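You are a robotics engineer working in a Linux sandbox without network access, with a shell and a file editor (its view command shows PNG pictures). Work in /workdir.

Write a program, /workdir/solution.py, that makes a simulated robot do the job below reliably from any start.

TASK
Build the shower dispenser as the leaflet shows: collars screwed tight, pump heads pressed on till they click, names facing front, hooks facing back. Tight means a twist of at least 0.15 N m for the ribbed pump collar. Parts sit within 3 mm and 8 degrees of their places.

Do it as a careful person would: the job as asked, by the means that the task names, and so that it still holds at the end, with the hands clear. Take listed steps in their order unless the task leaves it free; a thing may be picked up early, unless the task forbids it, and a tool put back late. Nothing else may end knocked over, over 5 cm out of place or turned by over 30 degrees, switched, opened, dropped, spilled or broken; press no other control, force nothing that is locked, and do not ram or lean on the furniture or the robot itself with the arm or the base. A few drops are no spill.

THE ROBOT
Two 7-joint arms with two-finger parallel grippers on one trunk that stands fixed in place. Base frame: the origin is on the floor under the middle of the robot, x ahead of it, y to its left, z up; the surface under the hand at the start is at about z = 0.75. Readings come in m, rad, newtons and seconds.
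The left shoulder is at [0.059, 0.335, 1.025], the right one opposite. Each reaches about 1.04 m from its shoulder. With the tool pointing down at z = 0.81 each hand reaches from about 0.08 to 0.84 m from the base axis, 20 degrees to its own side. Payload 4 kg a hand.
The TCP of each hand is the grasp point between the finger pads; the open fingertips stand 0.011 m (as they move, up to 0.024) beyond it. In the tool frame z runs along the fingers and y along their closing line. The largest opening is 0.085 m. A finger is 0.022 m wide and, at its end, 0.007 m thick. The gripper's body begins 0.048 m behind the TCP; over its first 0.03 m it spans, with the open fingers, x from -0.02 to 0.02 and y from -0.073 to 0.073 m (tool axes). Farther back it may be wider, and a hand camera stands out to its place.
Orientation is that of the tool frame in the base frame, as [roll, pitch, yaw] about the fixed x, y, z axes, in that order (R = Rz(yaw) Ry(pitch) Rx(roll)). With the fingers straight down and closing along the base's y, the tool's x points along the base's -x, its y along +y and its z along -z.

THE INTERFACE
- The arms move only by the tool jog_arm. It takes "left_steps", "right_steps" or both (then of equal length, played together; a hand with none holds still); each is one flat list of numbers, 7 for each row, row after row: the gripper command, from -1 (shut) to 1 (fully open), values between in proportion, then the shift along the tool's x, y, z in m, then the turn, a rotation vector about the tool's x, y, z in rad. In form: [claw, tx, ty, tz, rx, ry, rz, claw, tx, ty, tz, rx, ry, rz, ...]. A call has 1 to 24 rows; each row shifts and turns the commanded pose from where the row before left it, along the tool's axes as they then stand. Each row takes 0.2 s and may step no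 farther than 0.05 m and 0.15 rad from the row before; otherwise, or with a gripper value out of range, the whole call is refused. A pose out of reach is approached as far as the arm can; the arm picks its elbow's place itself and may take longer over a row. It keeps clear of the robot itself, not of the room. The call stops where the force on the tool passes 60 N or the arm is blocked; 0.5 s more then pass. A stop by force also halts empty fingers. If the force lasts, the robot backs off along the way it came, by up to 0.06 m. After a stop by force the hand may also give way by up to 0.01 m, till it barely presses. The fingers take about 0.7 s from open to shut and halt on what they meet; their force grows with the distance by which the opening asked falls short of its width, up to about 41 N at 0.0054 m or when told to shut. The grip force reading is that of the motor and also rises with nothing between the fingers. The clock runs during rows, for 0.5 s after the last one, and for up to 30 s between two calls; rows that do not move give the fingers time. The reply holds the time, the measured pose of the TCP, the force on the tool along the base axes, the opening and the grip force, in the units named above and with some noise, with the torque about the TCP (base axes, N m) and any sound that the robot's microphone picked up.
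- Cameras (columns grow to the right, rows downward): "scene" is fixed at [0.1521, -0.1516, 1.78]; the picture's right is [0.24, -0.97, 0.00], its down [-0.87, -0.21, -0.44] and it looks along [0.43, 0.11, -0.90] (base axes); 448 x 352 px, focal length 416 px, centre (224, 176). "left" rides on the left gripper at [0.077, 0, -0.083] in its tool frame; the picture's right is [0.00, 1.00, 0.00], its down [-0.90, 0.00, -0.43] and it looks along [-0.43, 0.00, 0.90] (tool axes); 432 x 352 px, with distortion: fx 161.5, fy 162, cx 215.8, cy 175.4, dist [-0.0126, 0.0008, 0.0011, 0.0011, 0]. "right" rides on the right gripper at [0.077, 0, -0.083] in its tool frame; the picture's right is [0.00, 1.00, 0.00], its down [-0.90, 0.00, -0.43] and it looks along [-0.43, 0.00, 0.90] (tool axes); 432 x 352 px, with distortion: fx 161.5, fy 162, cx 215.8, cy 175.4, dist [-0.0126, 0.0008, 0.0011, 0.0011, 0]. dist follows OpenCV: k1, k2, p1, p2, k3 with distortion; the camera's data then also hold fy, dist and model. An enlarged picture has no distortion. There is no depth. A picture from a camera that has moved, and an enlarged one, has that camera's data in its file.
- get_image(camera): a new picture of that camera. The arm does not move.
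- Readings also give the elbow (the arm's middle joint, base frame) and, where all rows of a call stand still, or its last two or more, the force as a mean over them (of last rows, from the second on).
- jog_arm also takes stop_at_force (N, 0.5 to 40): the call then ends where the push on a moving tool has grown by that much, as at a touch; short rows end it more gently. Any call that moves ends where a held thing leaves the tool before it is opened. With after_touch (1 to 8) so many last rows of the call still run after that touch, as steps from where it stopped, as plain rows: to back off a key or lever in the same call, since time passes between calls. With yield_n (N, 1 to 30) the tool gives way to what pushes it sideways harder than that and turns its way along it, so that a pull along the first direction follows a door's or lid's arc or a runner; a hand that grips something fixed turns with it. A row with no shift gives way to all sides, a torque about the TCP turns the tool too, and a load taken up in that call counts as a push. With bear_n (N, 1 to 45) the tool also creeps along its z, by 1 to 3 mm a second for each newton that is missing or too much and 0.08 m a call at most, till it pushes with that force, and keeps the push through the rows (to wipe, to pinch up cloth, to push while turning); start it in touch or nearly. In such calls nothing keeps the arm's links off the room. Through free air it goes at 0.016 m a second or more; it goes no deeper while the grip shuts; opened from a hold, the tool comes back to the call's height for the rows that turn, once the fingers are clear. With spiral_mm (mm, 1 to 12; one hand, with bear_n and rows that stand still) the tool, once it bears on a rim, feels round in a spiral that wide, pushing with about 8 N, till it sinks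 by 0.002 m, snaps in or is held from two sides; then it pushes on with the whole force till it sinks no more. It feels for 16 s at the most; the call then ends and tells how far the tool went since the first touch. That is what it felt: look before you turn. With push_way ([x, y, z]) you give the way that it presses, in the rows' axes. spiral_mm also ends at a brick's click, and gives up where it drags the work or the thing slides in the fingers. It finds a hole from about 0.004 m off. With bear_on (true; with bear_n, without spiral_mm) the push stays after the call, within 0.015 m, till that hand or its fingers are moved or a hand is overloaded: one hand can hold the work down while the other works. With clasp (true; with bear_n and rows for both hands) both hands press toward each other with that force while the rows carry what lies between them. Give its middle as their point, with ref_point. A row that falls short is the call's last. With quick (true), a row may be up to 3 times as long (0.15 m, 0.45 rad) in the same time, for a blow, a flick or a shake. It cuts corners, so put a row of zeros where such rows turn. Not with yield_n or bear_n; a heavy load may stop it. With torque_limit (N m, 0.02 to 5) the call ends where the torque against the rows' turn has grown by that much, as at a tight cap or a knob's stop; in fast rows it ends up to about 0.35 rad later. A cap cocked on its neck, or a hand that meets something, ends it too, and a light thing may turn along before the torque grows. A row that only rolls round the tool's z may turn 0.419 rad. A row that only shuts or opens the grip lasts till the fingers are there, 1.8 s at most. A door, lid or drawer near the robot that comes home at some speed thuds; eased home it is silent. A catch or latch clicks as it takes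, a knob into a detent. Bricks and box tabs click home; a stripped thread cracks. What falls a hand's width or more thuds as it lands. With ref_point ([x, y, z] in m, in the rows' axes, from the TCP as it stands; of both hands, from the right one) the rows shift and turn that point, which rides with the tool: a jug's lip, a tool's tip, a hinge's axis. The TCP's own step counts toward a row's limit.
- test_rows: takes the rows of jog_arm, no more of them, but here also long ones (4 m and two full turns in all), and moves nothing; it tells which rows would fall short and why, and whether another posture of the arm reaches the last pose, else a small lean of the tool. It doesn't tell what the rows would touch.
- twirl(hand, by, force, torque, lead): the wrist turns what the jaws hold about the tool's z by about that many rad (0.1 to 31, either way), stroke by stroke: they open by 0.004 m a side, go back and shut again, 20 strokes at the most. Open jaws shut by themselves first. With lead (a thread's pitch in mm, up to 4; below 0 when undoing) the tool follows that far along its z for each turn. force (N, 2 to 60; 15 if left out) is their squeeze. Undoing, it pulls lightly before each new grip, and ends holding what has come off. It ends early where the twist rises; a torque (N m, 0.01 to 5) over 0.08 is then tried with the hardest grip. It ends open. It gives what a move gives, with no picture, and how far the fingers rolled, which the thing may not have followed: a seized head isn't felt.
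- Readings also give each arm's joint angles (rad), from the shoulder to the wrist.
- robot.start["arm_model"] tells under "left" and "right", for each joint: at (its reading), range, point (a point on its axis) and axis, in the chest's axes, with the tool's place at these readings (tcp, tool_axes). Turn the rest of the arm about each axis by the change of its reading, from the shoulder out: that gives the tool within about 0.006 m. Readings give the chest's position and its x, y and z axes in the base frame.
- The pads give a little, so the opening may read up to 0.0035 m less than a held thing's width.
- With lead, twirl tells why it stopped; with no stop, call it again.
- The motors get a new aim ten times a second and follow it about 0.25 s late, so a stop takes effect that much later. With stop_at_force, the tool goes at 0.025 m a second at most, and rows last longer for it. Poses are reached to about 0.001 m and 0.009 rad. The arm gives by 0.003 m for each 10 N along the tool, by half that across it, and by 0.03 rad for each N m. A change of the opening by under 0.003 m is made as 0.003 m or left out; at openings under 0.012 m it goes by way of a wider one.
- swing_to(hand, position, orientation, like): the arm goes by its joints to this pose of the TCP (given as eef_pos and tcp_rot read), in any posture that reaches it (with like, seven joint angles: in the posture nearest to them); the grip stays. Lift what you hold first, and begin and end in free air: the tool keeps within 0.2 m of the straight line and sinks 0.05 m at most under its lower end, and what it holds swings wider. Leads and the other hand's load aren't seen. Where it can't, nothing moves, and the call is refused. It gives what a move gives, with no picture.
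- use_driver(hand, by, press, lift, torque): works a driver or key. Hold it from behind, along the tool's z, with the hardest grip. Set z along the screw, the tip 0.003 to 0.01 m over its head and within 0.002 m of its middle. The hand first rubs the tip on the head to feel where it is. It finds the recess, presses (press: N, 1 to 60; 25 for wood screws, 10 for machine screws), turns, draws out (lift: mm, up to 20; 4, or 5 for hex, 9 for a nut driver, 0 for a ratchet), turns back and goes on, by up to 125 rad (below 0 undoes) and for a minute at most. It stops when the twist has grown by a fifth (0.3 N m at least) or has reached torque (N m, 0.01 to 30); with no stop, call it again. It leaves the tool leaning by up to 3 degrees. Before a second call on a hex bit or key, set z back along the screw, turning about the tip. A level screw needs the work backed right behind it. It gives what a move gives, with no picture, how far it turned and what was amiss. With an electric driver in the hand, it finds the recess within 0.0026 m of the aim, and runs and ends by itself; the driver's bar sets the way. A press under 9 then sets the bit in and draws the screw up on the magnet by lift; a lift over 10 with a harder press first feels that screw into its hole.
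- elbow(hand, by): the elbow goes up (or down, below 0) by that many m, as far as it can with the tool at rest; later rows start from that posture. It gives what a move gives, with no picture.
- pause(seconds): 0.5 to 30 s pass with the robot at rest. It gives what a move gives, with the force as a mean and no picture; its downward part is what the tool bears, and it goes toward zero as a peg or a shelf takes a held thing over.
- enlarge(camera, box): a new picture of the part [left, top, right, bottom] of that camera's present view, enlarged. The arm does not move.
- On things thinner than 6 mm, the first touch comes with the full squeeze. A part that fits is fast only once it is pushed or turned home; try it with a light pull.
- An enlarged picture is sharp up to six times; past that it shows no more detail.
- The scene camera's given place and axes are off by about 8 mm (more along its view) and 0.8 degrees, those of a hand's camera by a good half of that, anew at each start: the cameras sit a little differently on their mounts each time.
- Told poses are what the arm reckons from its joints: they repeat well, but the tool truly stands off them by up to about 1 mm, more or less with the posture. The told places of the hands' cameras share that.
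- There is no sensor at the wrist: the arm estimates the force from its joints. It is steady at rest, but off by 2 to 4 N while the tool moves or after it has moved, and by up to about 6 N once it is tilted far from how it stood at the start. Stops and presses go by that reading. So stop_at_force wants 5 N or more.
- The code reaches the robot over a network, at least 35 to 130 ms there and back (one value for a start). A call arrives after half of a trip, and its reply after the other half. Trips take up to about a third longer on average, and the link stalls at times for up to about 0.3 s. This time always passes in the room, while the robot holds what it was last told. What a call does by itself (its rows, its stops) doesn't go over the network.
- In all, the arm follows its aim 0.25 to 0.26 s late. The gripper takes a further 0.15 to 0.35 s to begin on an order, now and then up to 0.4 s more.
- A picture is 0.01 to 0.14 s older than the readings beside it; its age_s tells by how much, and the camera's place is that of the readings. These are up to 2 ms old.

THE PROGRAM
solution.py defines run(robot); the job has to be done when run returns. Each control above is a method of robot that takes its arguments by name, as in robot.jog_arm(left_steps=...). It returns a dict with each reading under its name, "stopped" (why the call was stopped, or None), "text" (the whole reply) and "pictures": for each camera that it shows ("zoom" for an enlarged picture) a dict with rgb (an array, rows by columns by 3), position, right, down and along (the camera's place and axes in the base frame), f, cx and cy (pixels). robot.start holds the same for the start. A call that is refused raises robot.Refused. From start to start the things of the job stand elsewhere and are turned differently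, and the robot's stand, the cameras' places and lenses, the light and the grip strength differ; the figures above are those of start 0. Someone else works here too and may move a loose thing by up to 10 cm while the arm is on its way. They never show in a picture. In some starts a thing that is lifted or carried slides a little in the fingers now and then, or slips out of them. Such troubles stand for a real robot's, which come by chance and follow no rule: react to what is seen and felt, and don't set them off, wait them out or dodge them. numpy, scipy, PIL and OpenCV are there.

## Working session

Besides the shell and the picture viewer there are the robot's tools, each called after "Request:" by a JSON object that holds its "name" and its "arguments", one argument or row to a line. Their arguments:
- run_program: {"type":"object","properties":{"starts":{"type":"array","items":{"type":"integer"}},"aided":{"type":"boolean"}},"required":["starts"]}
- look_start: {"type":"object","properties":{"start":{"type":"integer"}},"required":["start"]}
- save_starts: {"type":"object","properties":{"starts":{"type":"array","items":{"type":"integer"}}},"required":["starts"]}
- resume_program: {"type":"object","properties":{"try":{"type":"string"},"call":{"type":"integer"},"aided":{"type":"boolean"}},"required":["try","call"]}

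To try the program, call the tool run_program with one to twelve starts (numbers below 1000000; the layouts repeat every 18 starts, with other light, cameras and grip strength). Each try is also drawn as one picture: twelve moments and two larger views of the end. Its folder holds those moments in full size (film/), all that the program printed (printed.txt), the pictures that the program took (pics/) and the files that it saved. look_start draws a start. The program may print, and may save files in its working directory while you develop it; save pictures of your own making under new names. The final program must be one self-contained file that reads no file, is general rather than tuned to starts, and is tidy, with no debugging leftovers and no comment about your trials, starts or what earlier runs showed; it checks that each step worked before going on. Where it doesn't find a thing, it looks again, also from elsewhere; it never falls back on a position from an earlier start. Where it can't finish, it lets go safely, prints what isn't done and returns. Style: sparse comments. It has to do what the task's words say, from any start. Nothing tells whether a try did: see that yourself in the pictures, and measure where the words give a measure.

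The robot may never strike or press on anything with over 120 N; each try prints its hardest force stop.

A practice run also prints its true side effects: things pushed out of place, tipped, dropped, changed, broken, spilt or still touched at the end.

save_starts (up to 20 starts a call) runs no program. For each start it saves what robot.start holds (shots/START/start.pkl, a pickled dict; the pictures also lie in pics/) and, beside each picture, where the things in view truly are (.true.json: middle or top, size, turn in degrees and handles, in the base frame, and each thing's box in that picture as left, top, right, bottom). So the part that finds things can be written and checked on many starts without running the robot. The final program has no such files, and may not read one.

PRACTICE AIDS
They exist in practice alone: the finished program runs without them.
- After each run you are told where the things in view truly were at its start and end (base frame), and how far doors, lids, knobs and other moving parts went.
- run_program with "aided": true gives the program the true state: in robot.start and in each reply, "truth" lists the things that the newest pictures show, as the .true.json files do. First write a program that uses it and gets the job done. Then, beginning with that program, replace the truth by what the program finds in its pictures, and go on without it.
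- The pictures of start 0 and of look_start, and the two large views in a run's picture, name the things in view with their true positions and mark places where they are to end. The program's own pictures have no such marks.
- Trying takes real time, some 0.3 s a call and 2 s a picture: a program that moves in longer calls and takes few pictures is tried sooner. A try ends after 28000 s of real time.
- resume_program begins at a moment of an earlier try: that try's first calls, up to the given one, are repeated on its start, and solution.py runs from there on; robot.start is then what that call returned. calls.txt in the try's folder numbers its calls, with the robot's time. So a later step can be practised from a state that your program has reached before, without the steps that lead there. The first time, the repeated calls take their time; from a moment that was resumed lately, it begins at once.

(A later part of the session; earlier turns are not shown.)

```bash
cd /workdir; ls; wc -l src/*.py; cat src/e_job.py
```

```text
dev
log.txt
pics
runs
shots
solution.py
src
src_016
start0
tmp
  161 src/a_geometry.py
  139 src/b_parts.py
  349 src/c_vision.py
  179 src/d_hand.py
  654 src/e_job.py
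 1482 total


STEPS = ([(kind, column) for kind in (PLATES, BOTTLES, SEALS) for column in (-1, 0, 1)]
         + [(kind, column) for kind in (PUMPS, COLLARS, HEADS) for column in (1, 0, -1)] + [(HOOKS, 1), (HOOKS, -1)])


def corners(centre, half):
    return np.asarray(centre) + np.array(list(itertools.product((-1, 1), repeat=3))) * half


def square_grid(span, step, heights=(0,)):
    steps = np.arange(-span, span + step / 2, step)
    return np.array(list(itertools.product(steps, steps, heights)))


def spun(pose, angle):
    return pose @ frame(axes=turn(Z * angle))


def gripper_points(opening):
    boxes = np.array(gripper_boxes(opening) + [(40, 100, -45, 45, -125, -68)]) * MM
    return np.vstack([list(itertools.product(*(np.linspace(a, b, 5) for a, b in box.reshape(3, 2)))) for box in boxes])


class Job:
    def __init__(self, robot):
        self.link = Link(robot)
        self.left, self.right = Hand(self.link, "left"), Hand(self.link, "right")
        self.steps, self.order, self.site = list(STEPS), None, None
        self.parts = []
        self.vacant = []  # (kind, pose) for each emptied holder
        self.misses = []  # parts that weren't where they had been seen

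    def hand_for(self, kind):
        return self.left if kind in (PLATES, BOTTLES, SEALS) else self.right

    def colour_for(self, kind, column):
        return self.order[1 - column] if kind in (PLATES, BOTTLES) else None

    def loose(self, kind, colour):
        return [p for p in self.parts if p.kind is kind and p.colour == colour and not p.seated]

    def fitted(self, kind, column):
        return next((p for p in self.parts if p.seated and p.kind is kind and p.column == column), None)

    # Getting about

    def level(self, hand):
        return hand.base[2, 3] - BASE_HEIGHT

    def obstacles(self, hand, but=None):
        holders = [(kind.stored.holder, shifted(pose, -kind.stored.height * Z)) for kind, pose in self.vacant]
        return ([(p.kind.shape, p.pose) for p in self.parts if p is not but] + holders
                + [(BASE, hand.base), (SHEET, self.site @ SHEET_IN_BASE)])

    def clearance(self, hand, points, but=None):
        return min(shape.gap(apply(inverse(at), points)).min() for shape, at in self.obstacles(hand, but))

    def route(self, hand, target):
        """The legs of a level way to the target. A load is carried over as few things as may be."""
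        start, end, middle = hand.aim[:2, 3], target[:2, 3], hand.base[0, 3]
        turning = np.linalg.norm(turn_vector(hand.aim[:3, :3].T @ target[:3, :3])) > 0.6
        lanes = [np.minimum((start[0], end[0]), middle + 0.14 if turning else np.inf)]
        if hand.part:
            lanes += [(middle + x, middle + x) for x in (-0.1, 0.095)]
        things = np.vstack([apply(hand.base, BASE.cloud)] + [p.cloud for p in self.parts])[::5, :2]
        routes = []
        for first, second in lanes:
            stops = np.array([start, (first, start[1]), (second, end[1]), end])
            legs = [np.linspace(a, b, 1 + int(np.linalg.norm(b - a) / 0.01)) for a, b in zip(stops, stops[1:])]
            over = cdist(np.vstack(legs), things).min(1) < 0.035
            routes.append((len(over) + 5 * over.sum(), legs))
        return min(routes, key=lambda route: route[0])[1]

    def travel(self, hand, target):
        """Up, across and down, over whatever stands near the way."""
        points, legs = gripper_points(hand.opening), self.route(hand, target)
        if hand.part:
            points = np.vstack([points, apply(hand.hold, hand.part.kind.shape.cloud)])
        hang = max(-(points @ pose[2, :3]).min() for pose in hand.path([target], 1) + [hand.aim])
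        tops = [p.cloud[:, 2].max() for p in self.parts if cdist(np.vstack(legs), [p.middle[:2]]).min() < 0.13]
        top = max([hand.base[2, 3] + (0.06 if hand.part else 0.1), *tops])
        height = max(top + 0.018 + hang, min(hand.aim[2, 3], target[2, 3]))
        places = (hand.aim[:2, 3], legs[1][0], legs[2][0], target[:2, 3])
        stops = [frame([*place, max(height, pose[2, 3])], pose[:3, :3])
                 for place, pose in zip(places, (hand.aim, hand.aim, target, target))]
        hand.go(*(hand.within_reach(stop, 8 * MM) for stop in (*stops, target)), step=0.025 if hand.part else 0.04)

    def park(self, hand):
        self.travel(hand, hand.easy(self.site[:3, 3] + [-0.06, hand.side * 0.33, 0.22]))

    # Finding the base, the order and the parts

    def find_base(self):
        hands = (self.left, self.right)
        level = 0.76
        for attempt in range(3):
            views = [hand.look(corners([0.56, hand.pose[1, 3] - hand.side * 0.18, level], [0.15, 0.3, 0]))
                     for hand in hands]
            guesses = candidates(BASE, Rest(34), level, views, (0.36, -0.4), (0.76, 0.4), grid=5 * MM,
                                 yaws=np.arange(-30, 31, 3) * DEG, tile=0.2)
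            for _, pose in guesses[:6]:
                poses = [fit(BASE, pose, [view], [0.01, 0.01, 0.01, 0.02, 0.02, 0.05], reach=8 * MM) for view in views]
                if max(support(BASE, pose, [view]) for pose, view in zip(poses, views)) > 0.5:
                    self.left.base, self.right.base = (frame(p[:3, 3], turn(Z * heading(p))) for p in poses)
                    self.site = self.left.base
                    return
            for hand in hands:
                hand.go(downward([0.52 + 0.06 * attempt, hand.side * 0.2, 1.05]))
        raise Trouble("the base isn't found")

    def calibrate(self, hand):
        """Finds the base and the camera's mount together, from round the base and a touch on its top."""
        views, seen = [], []
        yaw = heading(hand.base)
        shifts = square_grid(16 * MM, 2 * MM, np.arange(-8, 9, 4) * MM)
        for place, twist in (((0.02, 0, 0.11), HALF), ((0.02, 0, 0.11), QUARTER), ((0.02, 0, 0.11), 0),
                             ((0.07, -0.06, 0.06), 0), ((0.07, 0.06, 0.06), 0)):
            target = downward(apply(hand.base, place), yaw + hand.side * twist)
            hand.go(hand.within_reach(target, 0.015)) if twist < HALF else self.travel(hand, target)
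            view = hand.look(apply(hand.base, BASE.cloud))
            scores = match(BASE, [hand.base], shifts, [view], 1.5 * MM, points_used=300)
            pose = fit(BASE, shifted(hand.base, shifts[scores.argmax()]), [view], [5 * MM] * 3 + [0.02] * 3,
                       reach=4 * MM)
            if support(BASE, pose, [view]) > 0.45:
                views.append(view)
                seen.append(apply(inverse(view.camera) @ pose, BASE.cloud[::10]))
        if len(views) < 3:
            raise Trouble("the base isn't seen well enough")

        def misfit(x):
            wanted = apply(frame(x[6:9], turn(Z * x[9])), BASE.cloud[::10])
            gaps = [apply(v.told @ frame(x[:3], turn(x[3:6])), p) - wanted for v, p in zip(views, seen)]
            return np.r_[np.ravel(gaps) / MM, x[:3] / (4 * MM), x[3:6] / 0.01]

        x = least_squares(misfit, np.r_[hand.mount, hand.base[:3, 3], yaw], x_scale=MM).x
        hand.mount[:], hand.base = x[:6], frame(x[6:9], turn(Z * x[9]))
        hand.grip(0)
        hand.go(*(downward(apply(hand.base, [-0.012, 0.11 * hand.side, z]), yaw) for z in (0.065, 0.045)))
        if not hand.feel(-0.045 * Z, 5):
            raise Trouble("the base isn't felt")
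        rise = hand.pose[2, 3] - finger_reach(0) + 0.2 * MM - hand.base[2, 3]
        hand.go(shifted(hand.aim, 0.06 * Z))
        hand.mount[:3] += rise * views[0].told[2, :3]
        hand.base = fit(BASE, shifted(hand.base, rise * Z), views, [2 * MM, 2 * MM, 0, 0, 0, 0.01], reach=2 * MM,
                        mount_spread=[2 * MM] * 3 + [0.01] * 3)
        if support(BASE, hand.base, views) < 0.45:
            raise Trouble("the camera can't be calibrated")
        hand.sight_pads()
        self.site = hand.base

    def base_in_view(self, hand, span):
        """The quality and the pose of the base in a new picture, sought within the span of where it was."""
        def others(pose):
            return [(hand.part.kind.shape, hand.load)] + [(p.kind.shape, pose @ p.in_base)
                                                          for p in self.parts if p.seated]

        def judged(pose):
            pose = fit(BASE, pose, [view], [2 * MM, 2 * MM, 0, 0, 0, 0.02], others=others(pose))
            return support(BASE, pose, [view], others=others(pose)), pose

        view = hand.look(apply(hand.base, BASE.cloud), span - 15 * MM)
        best = judged(hand.base)
        if best[0] < 0.5:
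            shifts, poses = square_grid(span, 2 * MM), [spun(hand.base, a * DEG) for a in range(-20, 21)]
            scores = match(BASE, poses, shifts, [view], 1.5 * MM, others=others(hand.base), points_used=150)
            i, k = np.unravel_index(scores.argmax(), scores.shape)
            moved = judged(shifted(poses[i], shifts[k]))
            if moved[0] > best[0] + 0.07:
                return moved
        return best

    def check_base(self, hand):
        """The base stands loose, so it is looked at before each part goes on. True if it is about where it was."""
        quality, pose = self.base_in_view(hand, 0.03)
        near = quality > 0.38
        if not near:
            hand.go(hand.within_reach(shifted(hand.aim, 0.07 * Z), 8 * MM))
            quality, pose = self.base_in_view(hand, 0.12)
            if quality < 0.38:
                raise Lost("the base isn't seen")
        move = pose @ inverse(hand.base)
        near &= np.linalg.norm(apply(pose, BASE.cloud) - apply(hand.base, BASE.cloud), axis=1).max() < 10 * MM
        self.left.base, self.right.base = move @ self.left.base, move @ self.right.base
        for part in self.parts:
            if part.seated:
                part.pose = hand.base @ part.in_base
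        return near

    def read_leaflet(self, hand):
        """The colours from left to right, by the largest drawing that shows the three side by side."""
        for aside, height in ((-0.06, 0.15), (0.04, 0.18), (-0.14, 0.2)):
            lean = turn(Z * heading(hand.base)) @ turn(-0.5 * Y) @ DOWN
            self.travel(hand, frame(apply(hand.base, [0.06, aside, height]), lean))
            view = hand.look(apply(hand.base, corners([0.21, 0, 0], [0.03, 0.22, 0.04])))
            blobs = []
            for colour in COLOURS:
                mask = np.uint8(view.tint(colour, 0.65 * COLOURS[colour][2]))
                _, _, stats, centres = cv2.connectedComponentsWithStats(mask)
                blobs.append([(colour, c, max(s[2:4])) for s, c in zip(stats[1:], centres[1:]) if s[4] > 30])
            rows = []
            for three in itertools.product(*blobs):
                names, centres, sizes = zip(*sorted(three, key=lambda blob: -blob[1][0]))
                size, (first, second) = np.mean(sizes), np.diff(centres, axis=0)
                if (np.ptp(sizes) < 0.3 * size and np.linalg.norm(first - second) < 0.3 * size
                        and size < -first[0] < 2 * size and abs(first[1]) < 0.5 * size):
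                    rows.append((size, names))
            if rows:
                return max(rows)[1]
        raise Trouble("the leaflet can't be read")

    def side_of(self, hand, inner):
        """The corners of the hand's stretch of the table, from `inner` beside the base's middle outward."""
        ends = self.site[:2, 3] + [[-0.19, hand.side * inner], [0.27, hand.side * 0.57]]
        return ends.min(0), ends.max(0)

    def overview(self, hand, low, high, height):
        """Pictures from above that show each place between two corners from several sides."""
        views, level, (inner, outer) = [], self.level(hand), self.side_of(hand, -0.1)
        count = np.maximum(2, np.round((high - low) / 0.15)).astype(int)
        for i, k in itertools.product(*map(range, count)):
            x, y = low + (high - low) * (np.array([i, count[1] - 1 - k if i % 2 else k]) + 0.5) / count
            place = np.clip([x + 0.03, y], inner, outer - [0.11, 0])
            self.travel(hand, hand.easy(np.r_[place, level + height]))
            if hand.claw < 1:
                hand.grip(0.085)
            views.append(hand.look(corners([x, y, level], [0.13, 0.16, 0]), 0))
        return views

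    def needed(self, kind, colour):
        return sum(k is kind and self.colour_for(k, column) == colour for k, column in self.steps)

    def times_missed(self, part):
        return sum(p.kind is part.kind and np.linalg.norm(p.middle - part.middle) < 0.01 for p in self.misses)

    def survey(self, hand, low, high, height=0.2, lost=None):
        """Finds afresh the hand's loose parts between two corners. Those of the kind `lost` may lie anyhow."""
        views = self.overview(hand, low, high, height)
        kinds = [k for k in (BOTTLES, PLATES, SEALS, PUMPS, HOOKS, COLLARS, HEADS) if self.hand_for(k) is hand]
        self.parts = [p for p in self.parts if p.seated or p.kind not in kinds
                      or (abs(p.middle[:2] - (low + high) / 2) > (high - low) / 2 - 0.02).any()]
        for kind, colour in itertools.product(kinds, (*self.order, None)):
            count = self.needed(kind, colour) - len(self.loose(kind, colour))
            if count > 0:
                found = spot(kind, self.level(hand), views, low, high, colour, self.obstacles(hand), kind is lost)
                for part in found:
                    part.quality -= 0.1 * self.times_missed(part)
                self.parts += [p for p in sorted(found, key=lambda p: -p.quality)[:count] if p.quality > 0.35]

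    def search(self, hand, kind, colour, place, height):
        """Looks round the place, and then over the hand's whole side, till no part of that sort is missing."""
        for low, high in ((place[:2] - 0.14, place[:2] + 0.14), self.side_of(hand, -0.16)):
            self.survey(hand, low, high, height, kind)
            if sum(p.quality > 0.48 for p in self.loose(kind, colour)) >= self.needed(kind, colour):
                return

    # Picking up and setting down

    def grasp_for(self, hand, part, pose, slant):
        """The room round the best grasp of about that slant on the part in that pose, and the grasp."""
        kind, options = part.kind, []
        grasps = [grasp for grasp in kind.grasps if abs(grasp.slant - slant) <= 10]
        wish = QUARTER if kind is BOTTLES else max(0, hand.least_yaw(pose[:3, 3]) + 0.2)
        floor = apply(pose, kind.shape.cloud)[:, 2].min()
        for grasp in grasps:
            tool, points = pose @ grasp.pose, gripper_points(grasp.width + 12 * MM)
            if hand.suits(tool) and apply(tool, points)[:, 2].min() > floor - 0.5 * MM:
                room = self.clearance(hand, apply(tool, np.vstack([points, points - 0.02 * Z])), part)
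                awkward = abs(hand.side * hand.attitude(tool)[1] - wish) - 3 * tool[2, 0]
< truncated lines 288-366 >
...):
                tool = pose @ inverse(hand.hold)
                if hand.suits(tool) and apply(tool, points)[:, 2].min() > self.level(hand) - 0.5 * MM:
                    room = self.clearance(hand, apply(tool, points))
                    if not rest.holder:
                        room = min(room, self.clearance(hand, apply(pose, kind.shape.cloud)) - 5 * MM)
                    options.append((min(room, 0.03) + 0.02 * tool[0, 2], room, pose))
            for _, room, pose in sorted(options, key=lambda option: -option[0]):
                if room > 2 * MM and self.grasp_for(hand, part, pose, 40 if rest in kind.lying else 0)[0] > 3 * MM:
                    return pose, rest
        raise Trouble(f"there is no room to put the {part} down")

    def put_down(self, hand):
        part, (pose, rest) = hand.part, self.free_place(hand)
        depth = part.kind.entry if rest.holder else 0
        self.travel(hand, shifted(pose @ inverse(hand.hold), (depth + 0.022) * Z))
        self.look_in_hand(hand)
        hand.go(shifted(pose @ inverse(hand.hold), (depth + 6 * MM) * Z))
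        if rest.holder:
            self.lower_in(hand, pose)
            self.vacant = [(kind, at) for kind, at in self.vacant if not np.allclose(at[:3, 3], pose[:3, 3])]
            pose = pose @ frame(axes=rest.axes)
        else:
            hand.feel(-0.02 * Z, 5, 1.5 * MM)
        part.pose, part.rest = shifted(pose, (hand.load - pose)[:3, 3] * [1, 1, 0]), rest
        self.parts.append(part)
        hand.let_go()
        hand.go(hand.aim @ frame(-0.07 * Z), step=0.015)

    def find_top(self, hand, plate):
        """The letters lie in a plate's upper half. One that lies on them has most likely fallen forward."""
        self.travel(hand, hand.easy(plate.middle + 0.13 * Z))
        self.look_closely(hand, plate)
        letters = lettering(plate.pose, hand.look(plate.cloud))[1]
        upside_down = plate.pose[0, 2] > 0 if letters is None else letters < PLATE.middle[2]
        if upside_down:
            plate.pose = plate.pose @ frame(2 * PLATE.middle, turn(X * HALF))

    def make_ready(self, hand, part):
        """Stands the part up, or moves a bottle out of the way, till it can be taken from its top."""
        if part.kind is PLATES and abs(part.pose[2, 2]) < 0.5:
            self.find_top(hand, part)
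        for _ in range(4):
            room, grasp = self.grasp_for(hand, part, part.pose, 0)
            if room > 2 * MM:
                return
            others = sorted((p for p in self.parts if p.kind is BOTTLES and p is not part and not p.seated),
                            key=lambda p: np.linalg.norm(p.middle - part.middle))
            moves = [(p, slant) for p in others for slant in (0, 40, 90)
                     if np.linalg.norm(p.middle - part.middle) < 0.13]
            moves = moves + [(part, 40)] if grasp else [(part, 40), (part, 90)] + moves
            move = next(((p, slant) for least in (2 * MM, -2 * MM) for p, slant in moves
                         if self.grasp_for(hand, p, p.pose, slant)[0] > least > room), None)
            if not move:
                break
            self.pick(hand, *move)
            self.put_down(hand)
        if self.grasp_for(hand, part, part.pose, 0)[0] < -2 * MM:
            self.miss(part, "can't be got at")

    # Fitting

    def seat_for(self, hand, kind, column):
        seat = hand.base @ frame(kind.seat + Y * column * (113 if kind is HOOKS else PITCH) * MM)
        if kind in GOES_ON:
            below = self.fitted(GOES_ON[kind][0], column)
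            seat[:2, 3] = apply(below.pose, Z * below.kind.top)[:2]
        return seat

    def tool_over(self, hand, seat, height):
        """The tool's pose that holds its part so high over the point of entry, turned as suits the wrist."""
        kind = hand.part.kind
        wish = hand.side * QUARTER if kind is BOTTLES else 0
        poses = [spun(seat, twist) @ inverse(hand.hold) for twist in np.arange(0, WHOLE, kind.period or DEG)]
        return shifted(min(poses, key=lambda pose: abs(hand.attitude(pose)[1] - wish)), (kind.entry + height) * Z)

    def aim_at(self, hand, column):
        """Carries the held part over its seat and looks at it and at what it goes on. Returns the seat."""
        kind = hand.part.kind
        aside = 14 * MM * hand.side * Y * (kind is HEADS)  # else the spout hides the pump's stem
        for _ in range(2):
            self.travel(hand, shifted(self.tool_over(hand, self.seat_for(hand, kind, column), 0.028), aside))
            if self.check_base(hand):
                break
        if kind not in GOES_ON:
            self.look_in_hand(hand)
            return self.seat_for(hand, kind, column)
        below = self.fitted(GOES_ON[kind][0], column)
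        shape, floor = below.kind.shape, below.pose[2, 3] + GOES_ON[kind][1]
        view = self.look_in_hand(hand, below.cloud[below.cloud[:, 2] > floor])
        load, shifts = [(kind.shape, hand.load)], square_grid(4 * MM, 0.5 * MM)
        scores = match(shape, [below.pose], shifts, [view], 0.3 * MM, floor, load, 150)
        least = 0.3
        for shift, reach in ((0 * X, 2 * MM), (shifts[scores.argmax()], MM)):
            pose = fit(shape, shifted(hand.base @ below.in_base, shift), [view], [MM, MM, 0, 0, 0, 0], reach=reach,
                       floor=floor, others=load)
            quality = support(shape, pose, [view], floor, load)
            if quality > least:
                least, below.pose = quality + 0.04, pose
        below.in_base = inverse(hand.base) @ below.pose
        return self.seat_for(hand, kind, column)

    def height_over(self, hand, seat):
        return hand.load[2, 3] - seat[2, 3]

    def lower_in(self, hand, seat):
        """Lowers the held part till it is past every rim, trying round about where it meets one."""
        kind, rings = hand.part.kind, [(0, 1), (0.8, 6), (1.6, 8), (2.4, 10)]
        offsets = [r * MM * turn(Z * WHOLE * (k + i / 2) / n)[:, 0] for i, (r, n) in enumerate(rings) for k in range(n)]
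        for count, offset in enumerate(offsets):
            hand.trim(hand.hold[:3, 3], seat[:3, 3] + offset)
            hand.feel(-Z * (self.height_over(hand, seat) + 4 * MM))
            if self.height_over(hand, seat) < kind.inside:
                return
            hand.check_grip()
            if count % 6 == 0:
                self.look_in_hand(hand)
                if self.height_over(hand, seat) < kind.inside:
                    return
            hand.send([shifted(hand.aim, Z * max(2.5 * MM, kind.entry - self.height_over(hand, seat)))] * 3)
        raise Lost(f"the {hand.part} doesn't go in")

    def twist(self, hand, step, rows, torque):
        """Turns the held collar, bearing on it so that the base stays put. True if the torque stopped it."""
        hand.aim = hand.pose
        stopped = hand.send([spun(hand.aim, step * k) for k in range(rows)], bear_n=15, torque_limit=torque)
        hand.aim = hand.pose
        return stopped

    def tighten(self, hand):
        """Turns on in small steps while the twist grows. The reading holds about 0.15 N m of the wrist's friction."""
        torques = [0, 0]
        for count in range(11):
            self.twist(hand, 0.025, 4, 0.8)
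            torques.append(hand.reading("ft_torque")[2])
            if torques[-1] > 0.75 or np.mean(torques[-3:]) > 0.52 or sum(t > 0.28 for t in torques) > 5:
                return True
            if count >= 3 and max(torques[-2:]) < 0.22:
                return False
        return np.mean(torques[-3:]) > 0.3

    def screw(self, hand, seat):
        turned = 0
        for _ in range(30):
            start = hand.reading("joint angles")[6]
            if start < -1.6:
                hand.grip(hand.width + 10 * MM)
                hand.go(downward(hand.pose[:3, 3]))
                hand.grip(0)
                if abs(hand.opening - hand.width) > 3.5 * MM:
                    raise Trouble("the collar isn't gripped")
                continue
            tight = self.twist(hand, 0.18, min(24, int((start + 2.1) / 0.18) + 1), 0.26) and self.tighten(hand)
            turned += start - hand.reading("joint angles")[6]
            if tight and (turned > 9 or self.height_over(hand, seat) < 3 * MM):
                return
            if tight:  # it is cocked on its thread
                self.twist(hand, -0.18, 2 + int((2.5 - hand.reading("joint angles")[6]) / 0.18), 1.0)
                turned = 0
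        raise Trouble("the collar doesn't get tight")

    def press(self, hand, part):
        """Feels the part's top with the shut fingertips and presses it home. Returns how far it stays proud."""
        kind = part.kind
        home = frame(apply(part.pose, Z * kind.top) + finger_reach(0) * Z, turn(Z * hand.attitude(hand.aim)[1]) @ DOWN)

        def gauge(above):
            hand.go(shifted(home, above * Z))
            hand.feel((home - hand.aim)[:3, 3] - 5 * MM * Z, step=3 * MM)
            return hand.pose[2, 3] - home[2, 3]

        hand.grip(0)
        proud = gauge(kind.entry + 0.012)
        for force in {PUMPS: (40, 50), HEADS: (40, 50)}.get(kind, (15,)):
            if not -2 * MM < proud < kind.inside + 2 * MM:
                break
            hand.push(max(0, proud), force)
            proud = gauge(max(0, proud) + 5 * MM)
            if proud < 1.5 * MM and (kind is not HEADS or "snap" in self.link.heard):
                break
        hand.go(shifted(home, (max(0, proud) + 0.02) * Z))
        return proud

    def inspect(self, hand, part):
        """Whether the part is seen in its seat."""
        kind, seat = part.kind, part.pose
        floor = seat[2, 3] + kind.hidden
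        view = hand.look(part.cloud[part.cloud[:, 2] > floor])
        spread = [MM, MM, 0.2 * MM, 0.005, 0.02 if kind is HOOKS else 0.002, 0.03 if kind.period else 0]
        leans = [seat @ frame(axes=turn(Y * a * DEG)) for a in ((0, 1.5, 3) if kind is HOOKS else (0,))]
        poses = [fit(kind.shape, pose, [view], spread, floor=floor, pivot=seat[:3, 3]) for pose in leans]
        part.quality, pose = max(((support(kind.shape, p, [view], floor), p) for p in poses), key=lambda e: e[0])
        if part.quality < 0.45 or np.linalg.norm(pose[:3, 3] - seat[:3, 3]) > 2.5 * MM:
            return False
        part.pose, part.in_base = pose, inverse(hand.base) @ pose
        return True

    def leave_perched(self, hand, part, height):
        part.pose, part.in_base = shifted(part.pose, height * Z), None
        part.rest = Rest((part.pose[2, 3] - self.level(hand)) / MM, period=part.kind.period, play=5)

    def put(self, hand, column):
        """Fits the held part and checks it. False if it is left loose over its seat, to be taken again."""
        part, kind = hand.part, hand.part.kind
        seat, fell, self.link.heard = self.seat_for(hand, kind, column), False, ""
        try:
            seat = self.aim_at(hand, column)
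            hand.go(self.tool_over(hand, seat, 6 * MM), step=0.012)
            self.lower_in(hand, seat)
        except Slipped:
            fell = True
            if np.linalg.norm((hand.load - seat)[:2, 3]) > 0.02:
                raise
        hand.part, part.pose, part.column, part.in_base = None, seat, column, inverse(hand.base) @ seat
        self.parts.append(part)
        if kind is COLLARS and not fell:
            self.screw(hand, seat)
        for force in () if fell else {PUMPS: (30, 40), SEALS: (), COLLARS: ()}.get(kind, (14,)):
            if self.height_over(hand, seat) > 2 * MM:
                hand.push(self.height_over(hand, seat), force)
        home = not fell and self.height_over(hand, seat) < 2.5 * MM
        hand.let_go()
        hand.go(shifted(hand.aim, Z * max(0, part.cloud[:, 2].max() + 0.045 - hand.aim[2, 3])), step=0.015)
        if fell and kind in (COLLARS, HEADS):
            self.leave_perched(hand, part, 7 * MM)
            return False
        if kind is COLLARS or home and kind not in (SEALS, HEADS) and self.inspect(hand, part):
            return True
        proud = self.press(hand, part)
        if proud < -2 * MM:
            self.miss(part, "isn't in its seat")
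        if proud > 2.5 * MM and kind is PUMPS:
            raise Trouble("a pump is stuck above its seat")
        if proud > 2.5 * MM:
            self.leave_perched(hand, part, proud)
            return False
        self.inspect(hand, part)
        return True

    def free_hand(self, hand):
        hand.aim = hand.pose
        if hand.part:
            self.put_down(hand)
        elif hand.claw < 1:
            hand.let_go()

    def mount_part(self, hand, kind, column):
        colour, mishap = self.colour_for(kind, column), None
        for attempt in range(6):
            try:
                if mishap is not None:
                    self.free_hand(hand)
                    self.search(hand, kind, colour, mishap, 0.19 + 0.015 * attempt)
                    mishap = None
                if not self.loose(kind, colour):
                    raise Lost(f"no {kind.name} is found")
                part = min(self.loose(kind, colour), key=lambda p: abs(p.middle[1] - hand.base[1, 3]))
                self.make_ready(hand, part)
                self.pick(hand, part)
                if self.put(hand, column):
                    return
            except Lost as lost:
                if self.fitted(kind, column):
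                    raise
                print(f"Looking again, as {lost}.")
                mishap = hand.pose[:3, 3]
        raise Trouble(f"a {kind.name} can't be fitted")

    def build(self):
        left, right = self.left, self.right
        self.find_base()
        self.park(left)
        self.calibrate(right)
        self.order = self.read_leaflet(right)
        self.survey(right, *self.side_of(right, 0.11))
        self.park(right)
        self.calibrate(left)
        self.survey(left, *self.side_of(left, 0.11))
        hand = left
        while self.steps:
            kind, column = self.steps[0]
            if self.hand_for(kind) is not hand:
                self.park(hand)
                hand = self.hand_for(kind)
            self.mount_part(hand, kind, column)
            del self.steps[0]
        self.park(hand)

    def give_up(self):
        """Puts down what is held and draws the hands clear."""
        for hand in (self.left, self.right) if self.site is not None else ():
            try:
                self.free_hand(hand)
                self.park(hand)
            except (Trouble, self.link.robot.Refused) as trouble:
                print(f"The {hand.name} hand isn't clear, as {trouble}.")


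def run(robot):
    job = Job(robot)
    try:
        job.build()
    except (Trouble, robot.Refused) as trouble:
        places = {1: "left", 0: "middle", -1: "right"}
        print(f"Stopped, as {trouble}. Not done:",
              ", ".join(f"the {places[column]} {kind.name}" for kind, column in job.steps) or "clearing the hands")
        job.give_up()
```

```bash
cd /workdir; cat src/a_geometry.py src/b_parts.py
```

```text
"""Builds the shower dispenser. Things are found by fitting their edges to hand-camera pictures."""
import itertools

import cv2
import numpy as np
from scipy.ndimage import uniform_filter
from scipy.optimize import least_squares
from scipy.spatial.distance import cdist
from scipy.spatial.transform import Rotation

MM = 0.001
DEG = np.pi / 180
X, Y, Z = np.eye(3)
DOWN = np.diag([-1.0, 1.0, -1.0])


class Trouble(Exception):
    """The job can't go on."""


class Lost(Trouble):
    """A step went amiss; the part may be looked for and taken again."""


class Slipped(Lost):
    """The held part has left the fingers."""


def turn(vector):
    return cv2.Rodrigues(np.asarray(vector, float))[0]


def turn_vector(matrix):
    return Rotation.from_matrix(matrix).as_rotvec()


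def frame(place=(0, 0, 0), axes=np.eye(3)):
    pose = np.eye(4)
    pose[:3, :3], pose[:3, 3] = axes, place
    return pose


def shifted(pose, by):
    return frame(pose[:3, 3] + by, pose[:3, :3])


def inverse(pose):
    return frame(-pose[:3, :3].T @ pose[:3, 3], pose[:3, :3].T)


def apply(pose, points):
    return np.asarray(points, float) @ pose[:3, :3].T + pose[:3, 3]


def unit(v):
    return v / np.maximum(np.linalg.norm(v, axis=-1, keepdims=True), 1e-12)


def wrap(angle, period=2 * np.pi):
    return (angle + period / 2) % period - period / 2


def angle_between(a, b):
    return np.arccos(np.clip(unit(a) @ unit(b), -1, 1))


def swing(a, b):
    """The shortest turn that takes direction a to direction b."""
    return turn(unit(np.cross(a, b)) * angle_between(a, b))


def heading(axes):
    return np.arctan2(axes[1, 0], axes[0, 0])


def downward(place, yaw=0.0):
    return frame(place, turn(Z * yaw) @ DOWN)


class Shape:
    """Convex solids and the edges they show, given in mm.

    boxes: (x0, x1, y0, y1, z0, z1); cones: (r0, z0, r1, z1); rings: (r, z); frames: (x0, x1, y0, y1, z);
    lines: pairs of points; fillers: boxes that hide things but show no edges of their own.
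    """

    def __init__(self, boxes=(), cones=(), rings=(), frames=(), lines=(), fillers=(), spacing=2.0):
        self.spacing = spacing
        self.cones = np.reshape(cones, (-1, 4)) * MM
        lines = list(lines)
        for x0, x1, y0, y1, z0, z1 in boxes:
            frames = [*frames, (x0, x1, y0, y1, z0), (x0, x1, y0, y1, z1)]
            lines += [((x, y, z0), (x, y, z1)) for x in (x0, x1) for y in (y0, y1)]
        for x0, x1, y0, y1, z in frames:
            lines += [((x, y0, z), (x, y1, z)) for x in (x0, x1)] + [((x0, y, z), (x1, y, z)) for y in (y0, y1)]
        edges = [self.along(np.multiply(a, MM), np.multiply(b, MM)) for a, b in lines]
        for r, z in rings:
            a = np.linspace(0, 2 * np.pi, 4 * max(3, round(1.6 * r / spacing)), endpoint=False)
            edges.append(np.c_[r * MM * np.cos(a), r * MM * np.sin(a), z * MM + 0 * a, -np.sin(a), np.cos(a), 0 * a])
        self.edges = np.vstack(edges) if edges else np.zeros((0, 6))

        self.solids = []
        for box in np.reshape([*boxes, *fillers], (-1, 6)) * MM:
            self.solids.append((np.vstack([-np.eye(3), np.eye(3)]), np.r_[-box[::2], box[1::2]]))
        a = np.linspace(0, 2 * np.pi, 16, endpoint=False)
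        for r0, z0, r1, z1 in self.cones:
            sides = unit(np.c_[np.cos(a), np.sin(a), 0 * a + (r0 - r1) / (z1 - z0)])
            reach = 0.98 * r0 * np.hypot(*sides[0, :2]) + sides[:, 2] * z0
            self.solids.append((np.vstack([sides, -Z, Z]), np.r_[reach, -z0, z1]))

        self.cloud = np.vstack([self.edges[:, :3]] + [self.outline(d)[:, :3] for d in (X, Y)])
        if len(self.cloud):
            self.middle = (self.cloud.min(0) + self.cloud.max(0)) / 2
            self.radius = np.linalg.norm(self.cloud - self.middle, axis=1).max()

    def along(self, a, b):
        length = np.linalg.norm(b - a)
        n = max(1, round(length / (self.spacing * MM)))
        return np.c_[a + np.outer((np.arange(n) + 0.5) / n, b - a), np.tile((b - a) / length, (n, 1))]

    def outline(self, eye):
        edges = [np.zeros((0, 6))]
        distance, bearing = np.hypot(*eye[:2]) + 1e-9, np.arctan2(eye[1], eye[0])
        for r0, z0, r1, z1 in self.cones:
            cosine = (r0 + (r1 - r0) * (eye[2] - z0) / (z1 - z0)) / distance
            if abs(cosine) < 1:
                for a in bearing + np.arccos(cosine) * np.array([-1, 1]):
                    out = np.array([np.cos(a), np.sin(a), 0])
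                    edges.append(self.along(r0 * out + z0 * Z, r1 * out + z1 * Z))
        return np.vstack(edges)

    def hides(self, points, eye, margin=-0.15 * MM):
        hidden = np.zeros(len(points), bool)
        for normals, offsets in self.solids:
            room = offsets + margin - points @ normals.T
            rate = (eye - points) @ normals.T
            at = room / np.where(abs(rate) < 1e-12, 1e-12, rate)
            enter = np.where(rate <= -1e-12, at, 0).max(1).clip(0)
            hidden |= enter < np.where(rate > -1e-12, at, 1).min(1).clip(None, 1)
        return hidden

    def gap(self, points):
        """About how far each point is outside the shape."""
        return np.min([(points @ normals.T - offsets).max(1) for normals, offsets in self.solids], axis=0)

    def seen_from(self, eye):
        edges = np.vstack([self.edges, self.outline(eye)])
        return edges[~self.hides(edges[:, :3], eye)]


def finger_reach(opening):
    return np.interp(opening / MM, [0, 15, 30, 50, 70, 85], [24, 24.5, 23.6, 21, 16.1, 11]) * MM


def gripper_boxes(opening):
    inner, tip = opening / MM / 2, finger_reach(opening) / MM
    half = [(-11, 11, inner, inner + 7, tip - 38, tip), (-8, 8, inner + 7, inner + 14, tip - 38, tip - 7),
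            (-14, 14, inner + 2, inner + 24, tip - 52, tip - 36),
            (-20, 20, inner + 4, max(inner + 31, 58), -80, tip - 48)]
    mirrored = [(x0, x1, -y1, -y0, z0, z1) for x0, x1, y0, y1, z0, z1 in half]
    return half + mirrored + [(-20, 20, -40, 40, -78, -48), (-40, 40, -40, 40, -160, -78)]


# The base has its origin in the middle of its top, with x to the back; every part has its origin at its foot.
PITCH = 68
BASE = Shape(
    fillers=[(-30, 30, -128, 128, -34, 0), (-54, -30, -102, 102, -34, -14)],
    frames=[(-30, 30, -128, 128, 0)]
    + [(-23.8, 23.8, y - 23.8, y + 23.8, 0) for y in (-PITCH, 0, PITCH)]
    + [(-49.6, -44.4, y - 20.6, y + 20.6, -14) for y in (-PITCH, 0, PITCH)]
    + [(13.5, 18.5, y - 7.5, y + 7.5, 0) for y in (-113, 113)],
    lines=[((-54, -102, -14), (-54, 102, -14))] + [((-54, y, -14), (-32, y, -14)) for y in (-102, 102)],
    spacing=4)
PLATE = Shape(boxes=[(-1.7, 1.7, -19.9, 19.9, 0.5, 35.7)])
BOTTLE = Shape(
    fillers=[(-22.2, 22.2, -22.2, 22.2, 2, 61), (-18, 18, -18, 18, 61, 67)],
    cones=[(12.2, 73, 12.2, 85)], rings=[(11.4, 85.9), (8.8, 85.9)],
    lines=[((x, y, 3), (x, y, 60)) for x in (-22.4, 22.4) for y in (-22.4, 22.4)]
    + [line for s in (-22.9, 22.9) for z in (1.5, 64)
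       for line in (((s, -20, z), (s, 20, z)), ((-20, s, z), (20, s, z)))],
    spacing=2.5)
SEAL = Shape(cones=[(8, 0, 8, 7.2), (11.85, 7.2, 11.85, 10)],
             rings=[(11.85, 10), (6.15, 10), (11.85, 7.2), (7.2, 0)], spacing=1.2)
PUMP = Shape(
    cones=[(2.6, 0, 2.6, 39), (2.6, 39, 5.7, 45), (5.7, 45, 5.7, 72), (12, 72, 12, 74), (7, 74, 7, 90),
           (3.5, 90, 3.5, 104)],
    rings=[(2.3, 0), (12, 72), (12, 74), (6.8, 90), (2.7, 104.2)], spacing=1.5)
COLLAR = Shape(cones=[(16.1, 0, 16.1, 17.5)], rings=[(16.3, 0), (16, 17.5), (7.55, 17.5)], spacing=1.5)
HEAD = Shape(cones=[(10.3, 0, 10.3, 10.5), (10.3, 10.5, 12.4, 15), (12.4, 15, 12.4, 19)],
             boxes=[(-37.2, -12, -4.05, 4.05, 11.7, 17.6)], rings=[(10.3, 0), (12.4, 19), (12.4, 15)], spacing=1.5)
HOOK = Shape(
    fillers=[(-2, 2, -7, 7, 0, 108), (-2, 26, -7, 7, 105, 108), (23, 26, -7, 7, 84, 108)],
    frames=[(-2, 26, -7, 7, 108), (-2, 2, -7, 7, 0), (23, 26, -7, 7, 84)],
    lines=[line for y in (-7, 7) for line in (
        ((-2, y, 0), (-2, y, 108)), ((2, y, 0), (2, y, 105)), ((2, y, 105), (23, y, 105)),
        ((23, y, 84), (23, y, 105)), ((26, y, 84), (26, y, 108)))])

PADS = Shape(lines=[((11, y, -13.2), (11, y, 12)) for y in (-5.8, 5.8)] + [((11, -5, -13.2), (11, 5, -13.2))], spacing=1)
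SHEET = Shape(fillers=[(0, 8, -218, 218, 0, 305)])
SHEET_IN_BASE = frame([0.186, 0, -0.044], turn(Y * 24 * DEG))

COLOURS = {"orange": (5, 45, 0.5), "green": (85, 165, 0.3), "blue": (190, 245, 0.35)}  # hues, least saturation
BASE_HEIGHT = 34 * MM
MAT_THICKNESS = 10 * MM


QUARTER, HALF, WHOLE = np.pi / 2, np.pi, 2 * np.pi


class Rest:
    """A way for a part to stand or lie: its origin's height over the mat, its attitude, the holder it stands in."""

    def __init__(self, height, axes=np.eye(3), period=WHOLE, play=0.15, holder=None):
        self.height, self.axes, self.period, self.play = height * MM, axes, period, play * DEG
        self.hidden = holder[2] * MM if holder else -0.05
        self.holder = holder and Shape(fillers=[(-holder[0], holder[0], -holder[1], holder[1], 0, holder[2])])

    def beside_mat(self):
        return Rest((self.height - MAT_THICKNESS) / MM, self.axes, self.period, self.play / DEG)


class Grasp:
    """The tool's pose on a part: fingertips at x and z (mm), slanted from the part's axis and twisted about it."""

    def __init__(self, width, x, z, twist, slant=0, flip=0, centre=0):
        self.width, self.slant = width * MM, slant
        tips = frame([centre * MM, 0, 0], turn(Z * twist * DEG)) @ frame([x * MM, 0, z * MM], turn(Y * slant * DEG))
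        self.pose = tips @ downward(finger_reach(self.width) * Z, flip * DEG)


def slanted(width, twists, *places, centre=0):
    return [Grasp(width, x, z, twist, slant, flip, centre)
            for slant, x, z in places for twist in twists for flip in (0, 180)]


class Kind:
    """In mm: seat is the place in the base, entry how far the part goes in, inside how near its seat it is past
    every rim, hidden how much is then out of sight, squeeze the opening that the fingers are shut to."""

    def __init__(self, name, shape, period, seat, entry, inside, hidden, grasps, stored=None, standing=None, lying=(),
                 squeeze=0):
        self.name, self.shape, self.period, self.grasps = name, shape, period, grasps
        self.seat, self.entry, self.inside, self.hidden = np.multiply(seat, MM), entry * MM, inside * MM, hidden * MM
        self.stored, self.standing, self.lying = stored, standing, list(lying)
        self.squeeze, self.top = squeeze * MM, shape.cloud[:, 2].max()

    def rests(self, anyhow):
        """The way that the part is laid out, or every way that it may have come to rest."""
        if not anyhow:
            return [self.stored or self.standing]
        loose = [rest for rest in (self.standing, *self.lying) if rest]
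        return [rest for rest in (self.stored, *loose, *(rest.beside_mat() for rest in loose)) if rest]


ROUND, SQUARE = range(0, 360, 15), (0, 90, 180, 270)
PLATES = Kind("name plate", PLATE, WHOLE, (-47, 0, -28), 14, 7, 15,
              [Grasp(40, 0, 21, twist) for twist in (0, 180)] + slanted(40, (0, 180), (40, 6.5, 22), (90, -2, 20)),
              stored=Rest(2, period=HALF, play=1, holder=(7, 25, 17)),
              lying=[Rest(1.7, turn(Y * side * QUARTER), HALF) for side in (1, -1)])
BOTTLES = Kind("bottle", BOTTLE, QUARTER, (0, 0, -26), 26, 13, 27,
               [Grasp(46, 0, 40, twist) for twist in SQUARE] + slanted(46, SQUARE, (40, -8.8, 25.5), (90, -16.5, 34)),
               standing=Rest(0, period=QUARTER, play=1), lying=[Rest(23, turn(Y * QUARTER), play=2)])
SEALS = Kind("neck seal", SEAL, 0, (0, 0, 53), 7, 5.2, 7, [Grasp(22.2, 0, 3.3, twist) for twist in ROUND],
             stored=Rest(10, period=0, holder=(7, 7, 10)), standing=Rest(0, period=0), squeeze=18)
PUMPS = Kind("pump", PUMP, 0, (0, 0, -9), 72, 40, 71,
             [Grasp(14, 0, 74.9, twist) for twist in ROUND] + slanted(14, (180,), (40, -2.5, 84), (90, -7, 87)),
             stored=Rest(2, period=0, play=0.5, holder=(7, 7, 73)), lying=[Rest(2.6, turn(Y * 82.7 * DEG), play=0.5)])
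COLLARS = Kind("collar", COLLAR, 0, (0, 0, 50), 45, 14, -1, [Grasp(31.2, 0, 3, twist) for twist in ROUND],
               standing=Rest(0, period=0))
HEADS = Kind("pump head", HEAD, WHOLE, (0, 0, 86), 11, 8.8, -1,
             [Grasp(24.7, 0, 4, side + twist) for side in (0, 180) for twist in (-30, -15, 0, 15, 30)],
             standing=Rest(0))
HOOKS = Kind("hook", HOOK, WHOLE, (16, 0, -26), 26, 13, 27,
             [Grasp(28, 0, 94, 270, 10, flip, centre=12) for flip in (0, 180)]
             + slanted(28, (90, 270), (40, 3.5, 94), (90, -4.5, 94), centre=12),
             stored=Rest(1, turn(Y * 3 * DEG), play=1.5, holder=(7, 12, 22)),
             lying=[Rest(7, turn(X * side * QUARTER)) for side in (1, -1)])
# The part that each one goes on, and the height on that part above which it is in sight.
GOES_ON = {SEALS: (BOTTLES, 72 * MM), PUMPS: (SEALS, 7 * MM), COLLARS: (PUMPS, 71 * MM), HEADS: (PUMPS, 78 * MM)}


class Part:
    def __init__(self, kind, pose, rest, quality, colour=None):
        self.kind, self.pose, self.rest, self.quality, self.colour = kind, pose, rest, quality, colour
        self.column = self.in_base = None

    def __str__(self):
        return f"{self.colour} {self.kind.name}" if self.colour else self.kind.name

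    @property
    def seated(self):
        return self.in_base is not None

    @property
    def middle(self):
        return apply(self.pose, self.kind.shape.middle)

    @property
    def cloud(self):
        return apply(self.pose, self.kind.shape.cloud)
```

```bash
cd /workdir; sed -n 283,370p src/e_job.py
```

```text
        best = max(tries, key=lambda again: again.quality)
        if best.quality < 0.42 - 0.06 * self.times_missed(part):
            self.miss(part, "isn't where it was")
        part.pose, part.quality = best.pose, best.quality

    def look_in_hand(self, hand, also=()):
        """Finds how the held part sits in the fingers now. Returns the picture."""
        hand.check_grip()
        cloud = apply(hand.load, hand.part.kind.shape.cloud)
        view = hand.look(np.vstack([cloud, cloud - 6 * MM * Z, np.reshape(also, (-1, 3))]))
        hand.hold, hand.part.quality = held_pose(hand.part.kind, hand.hold, view)
        return view

    def pick(self, hand, part, slant=0):
        kind, grasp = part.kind, self.grasp_for(hand, part, part.pose, slant)[1]
        tool, hand.width = part.pose @ grasp.pose, grasp.width
        back = (tool[2, 3] - part.cloud[:, 2].max() - 0.04) / tool[2, 2] * -tool[:3, 2]
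        hand.grip(grasp.width + 12 * MM)
        self.travel(hand, shifted(tool, back))
        self.look_closely(hand, part)
        tool = part.pose @ grasp.pose
        hand.go(shifted(tool, back - 8 * MM * unit(back)))
        if not hand.feel((tool - hand.aim)[:3, 3], step=5 * MM):
            hand.trim(np.zeros(3), tool[:3, 3], (1, 1, 0.6))
        if np.linalg.norm((hand.pose - tool)[:3, 3]) < (8 if kind is BOTTLES else 3) * MM:
            hand.grip(kind.squeeze)
        if not -(7 if kind.squeeze else 3.5) * MM < hand.opening - grasp.width < 3.5 * MM:
            hand.grip(grasp.width + 12 * MM)
            hand.go(shifted(hand.aim, back))
            self.miss(part, "isn't gripped")
        self.parts.remove(part)
        hand.part, hand.hold = part, inverse(hand.pose) @ part.pose
        hand.hold[1, 3] -= apply(hand.hold, grasp.pose[:3, 3])[1]
        way = Z
        if part.rest.holder:
            way = part.pose[:3, 2]
            foot = apply(part.pose, Z * part.rest.hidden / 2)[:2]
            self.vacant.append((kind, frame([*foot, self.level(hand) + part.rest.height], turn(Z * heading(part.pose)))))
        hand.go(shifted(hand.aim, max(0.012, part.rest.hidden + 0.008) * way), step=8 * MM)
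        view = self.look_in_hand(hand)
        if kind is PLATES:
            side, letters = lettering(hand.load, view)
            if (side > 0) == (letters is not None):
                hand.hold = spun(hand.hold, HALF)

    def places_for(self, hand, rest):
        """Poses in which the held part could be left to rest that way."""
        kind = hand.part.kind
        twists = np.arange(0, WHOLE, (rest.period if rest.holder else kind.period) or 30 * DEG)
        if rest.holder:
            return [spun(pose, twist) for owner, pose in self.vacant if owner is kind for twist in twists]
        poses = []
        for x, y in itertools.product(np.arange(-0.08, 0.13, 0.04), np.arange(0.2, 0.37, 0.04)):
            place = self.site[:3, 3] * [1, 1, 0] + [x, hand.side * y, self.level(hand) + rest.height]
            if self.clearance(hand, (place + 5 * MM * Z)[None]) > 0.025:
                turns = [turn(Z * yaw) @ rest.axes for yaw in np.arange(0, WHOLE, 30 * DEG)]
                poses += [spun(frame(place - axes @ kind.shape.middle * [1, 1, 0], axes), twist)
                          for axes in turns for twist in (twists[:1] if rest is kind.standing else twists)]
        return poses

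    def free_place(self, hand):
        """A pose and a rest for the held part: upright if the hold allows, else lying, to be taken at a slant."""
        part, kind, points = hand.part, hand.part.kind, gripper_points(hand.width + 12 * MM)
        for rest in (kind.standing or kind.stored, *kind.lying):
            options = []
            for pose in self.places_for(hand, rest):
                tool = pose @ inverse(hand.hold)
                if hand.suits(tool) and apply(tool, points)[:, 2].min() > self.level(hand) - 0.5 * MM:
                    room = self.clearance(hand, apply(tool, points))
                    if not rest.holder:
                        room = min(room, self.clearance(hand, apply(pose, kind.shape.cloud)) - 5 * MM)
                    options.append((min(room, 0.03) + 0.02 * tool[0, 2], room, pose))
            for _, room, pose in sorted(options, key=lambda option: -option[0]):
                if room > 2 * MM and self.grasp_for(hand, part, pose, 40 if rest in kind.lying else 0)[0] > 3 * MM:
                    return pose, rest
        raise Trouble(f"there is no room to put the {part} down")

    def put_down(self, hand):
        part, (pose, rest) = hand.part, self.free_place(hand)
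        depth = part.kind.entry if rest.holder else 0
        self.travel(hand, shifted(pose @ inverse(hand.hold), (depth + 0.022) * Z))
        self.look_in_hand(hand)
        hand.go(shifted(pose @ inverse(hand.hold), (depth + 6 * MM) * Z))
        if rest.holder:
            self.lower_in(hand, pose)
            self.vacant = [(kind, at) for kind, at in self.vacant if not np.allclose(at[:3, 3], pose[:3, 3])]
            pose = pose @ frame(axes=rest.axes)
        else:
```

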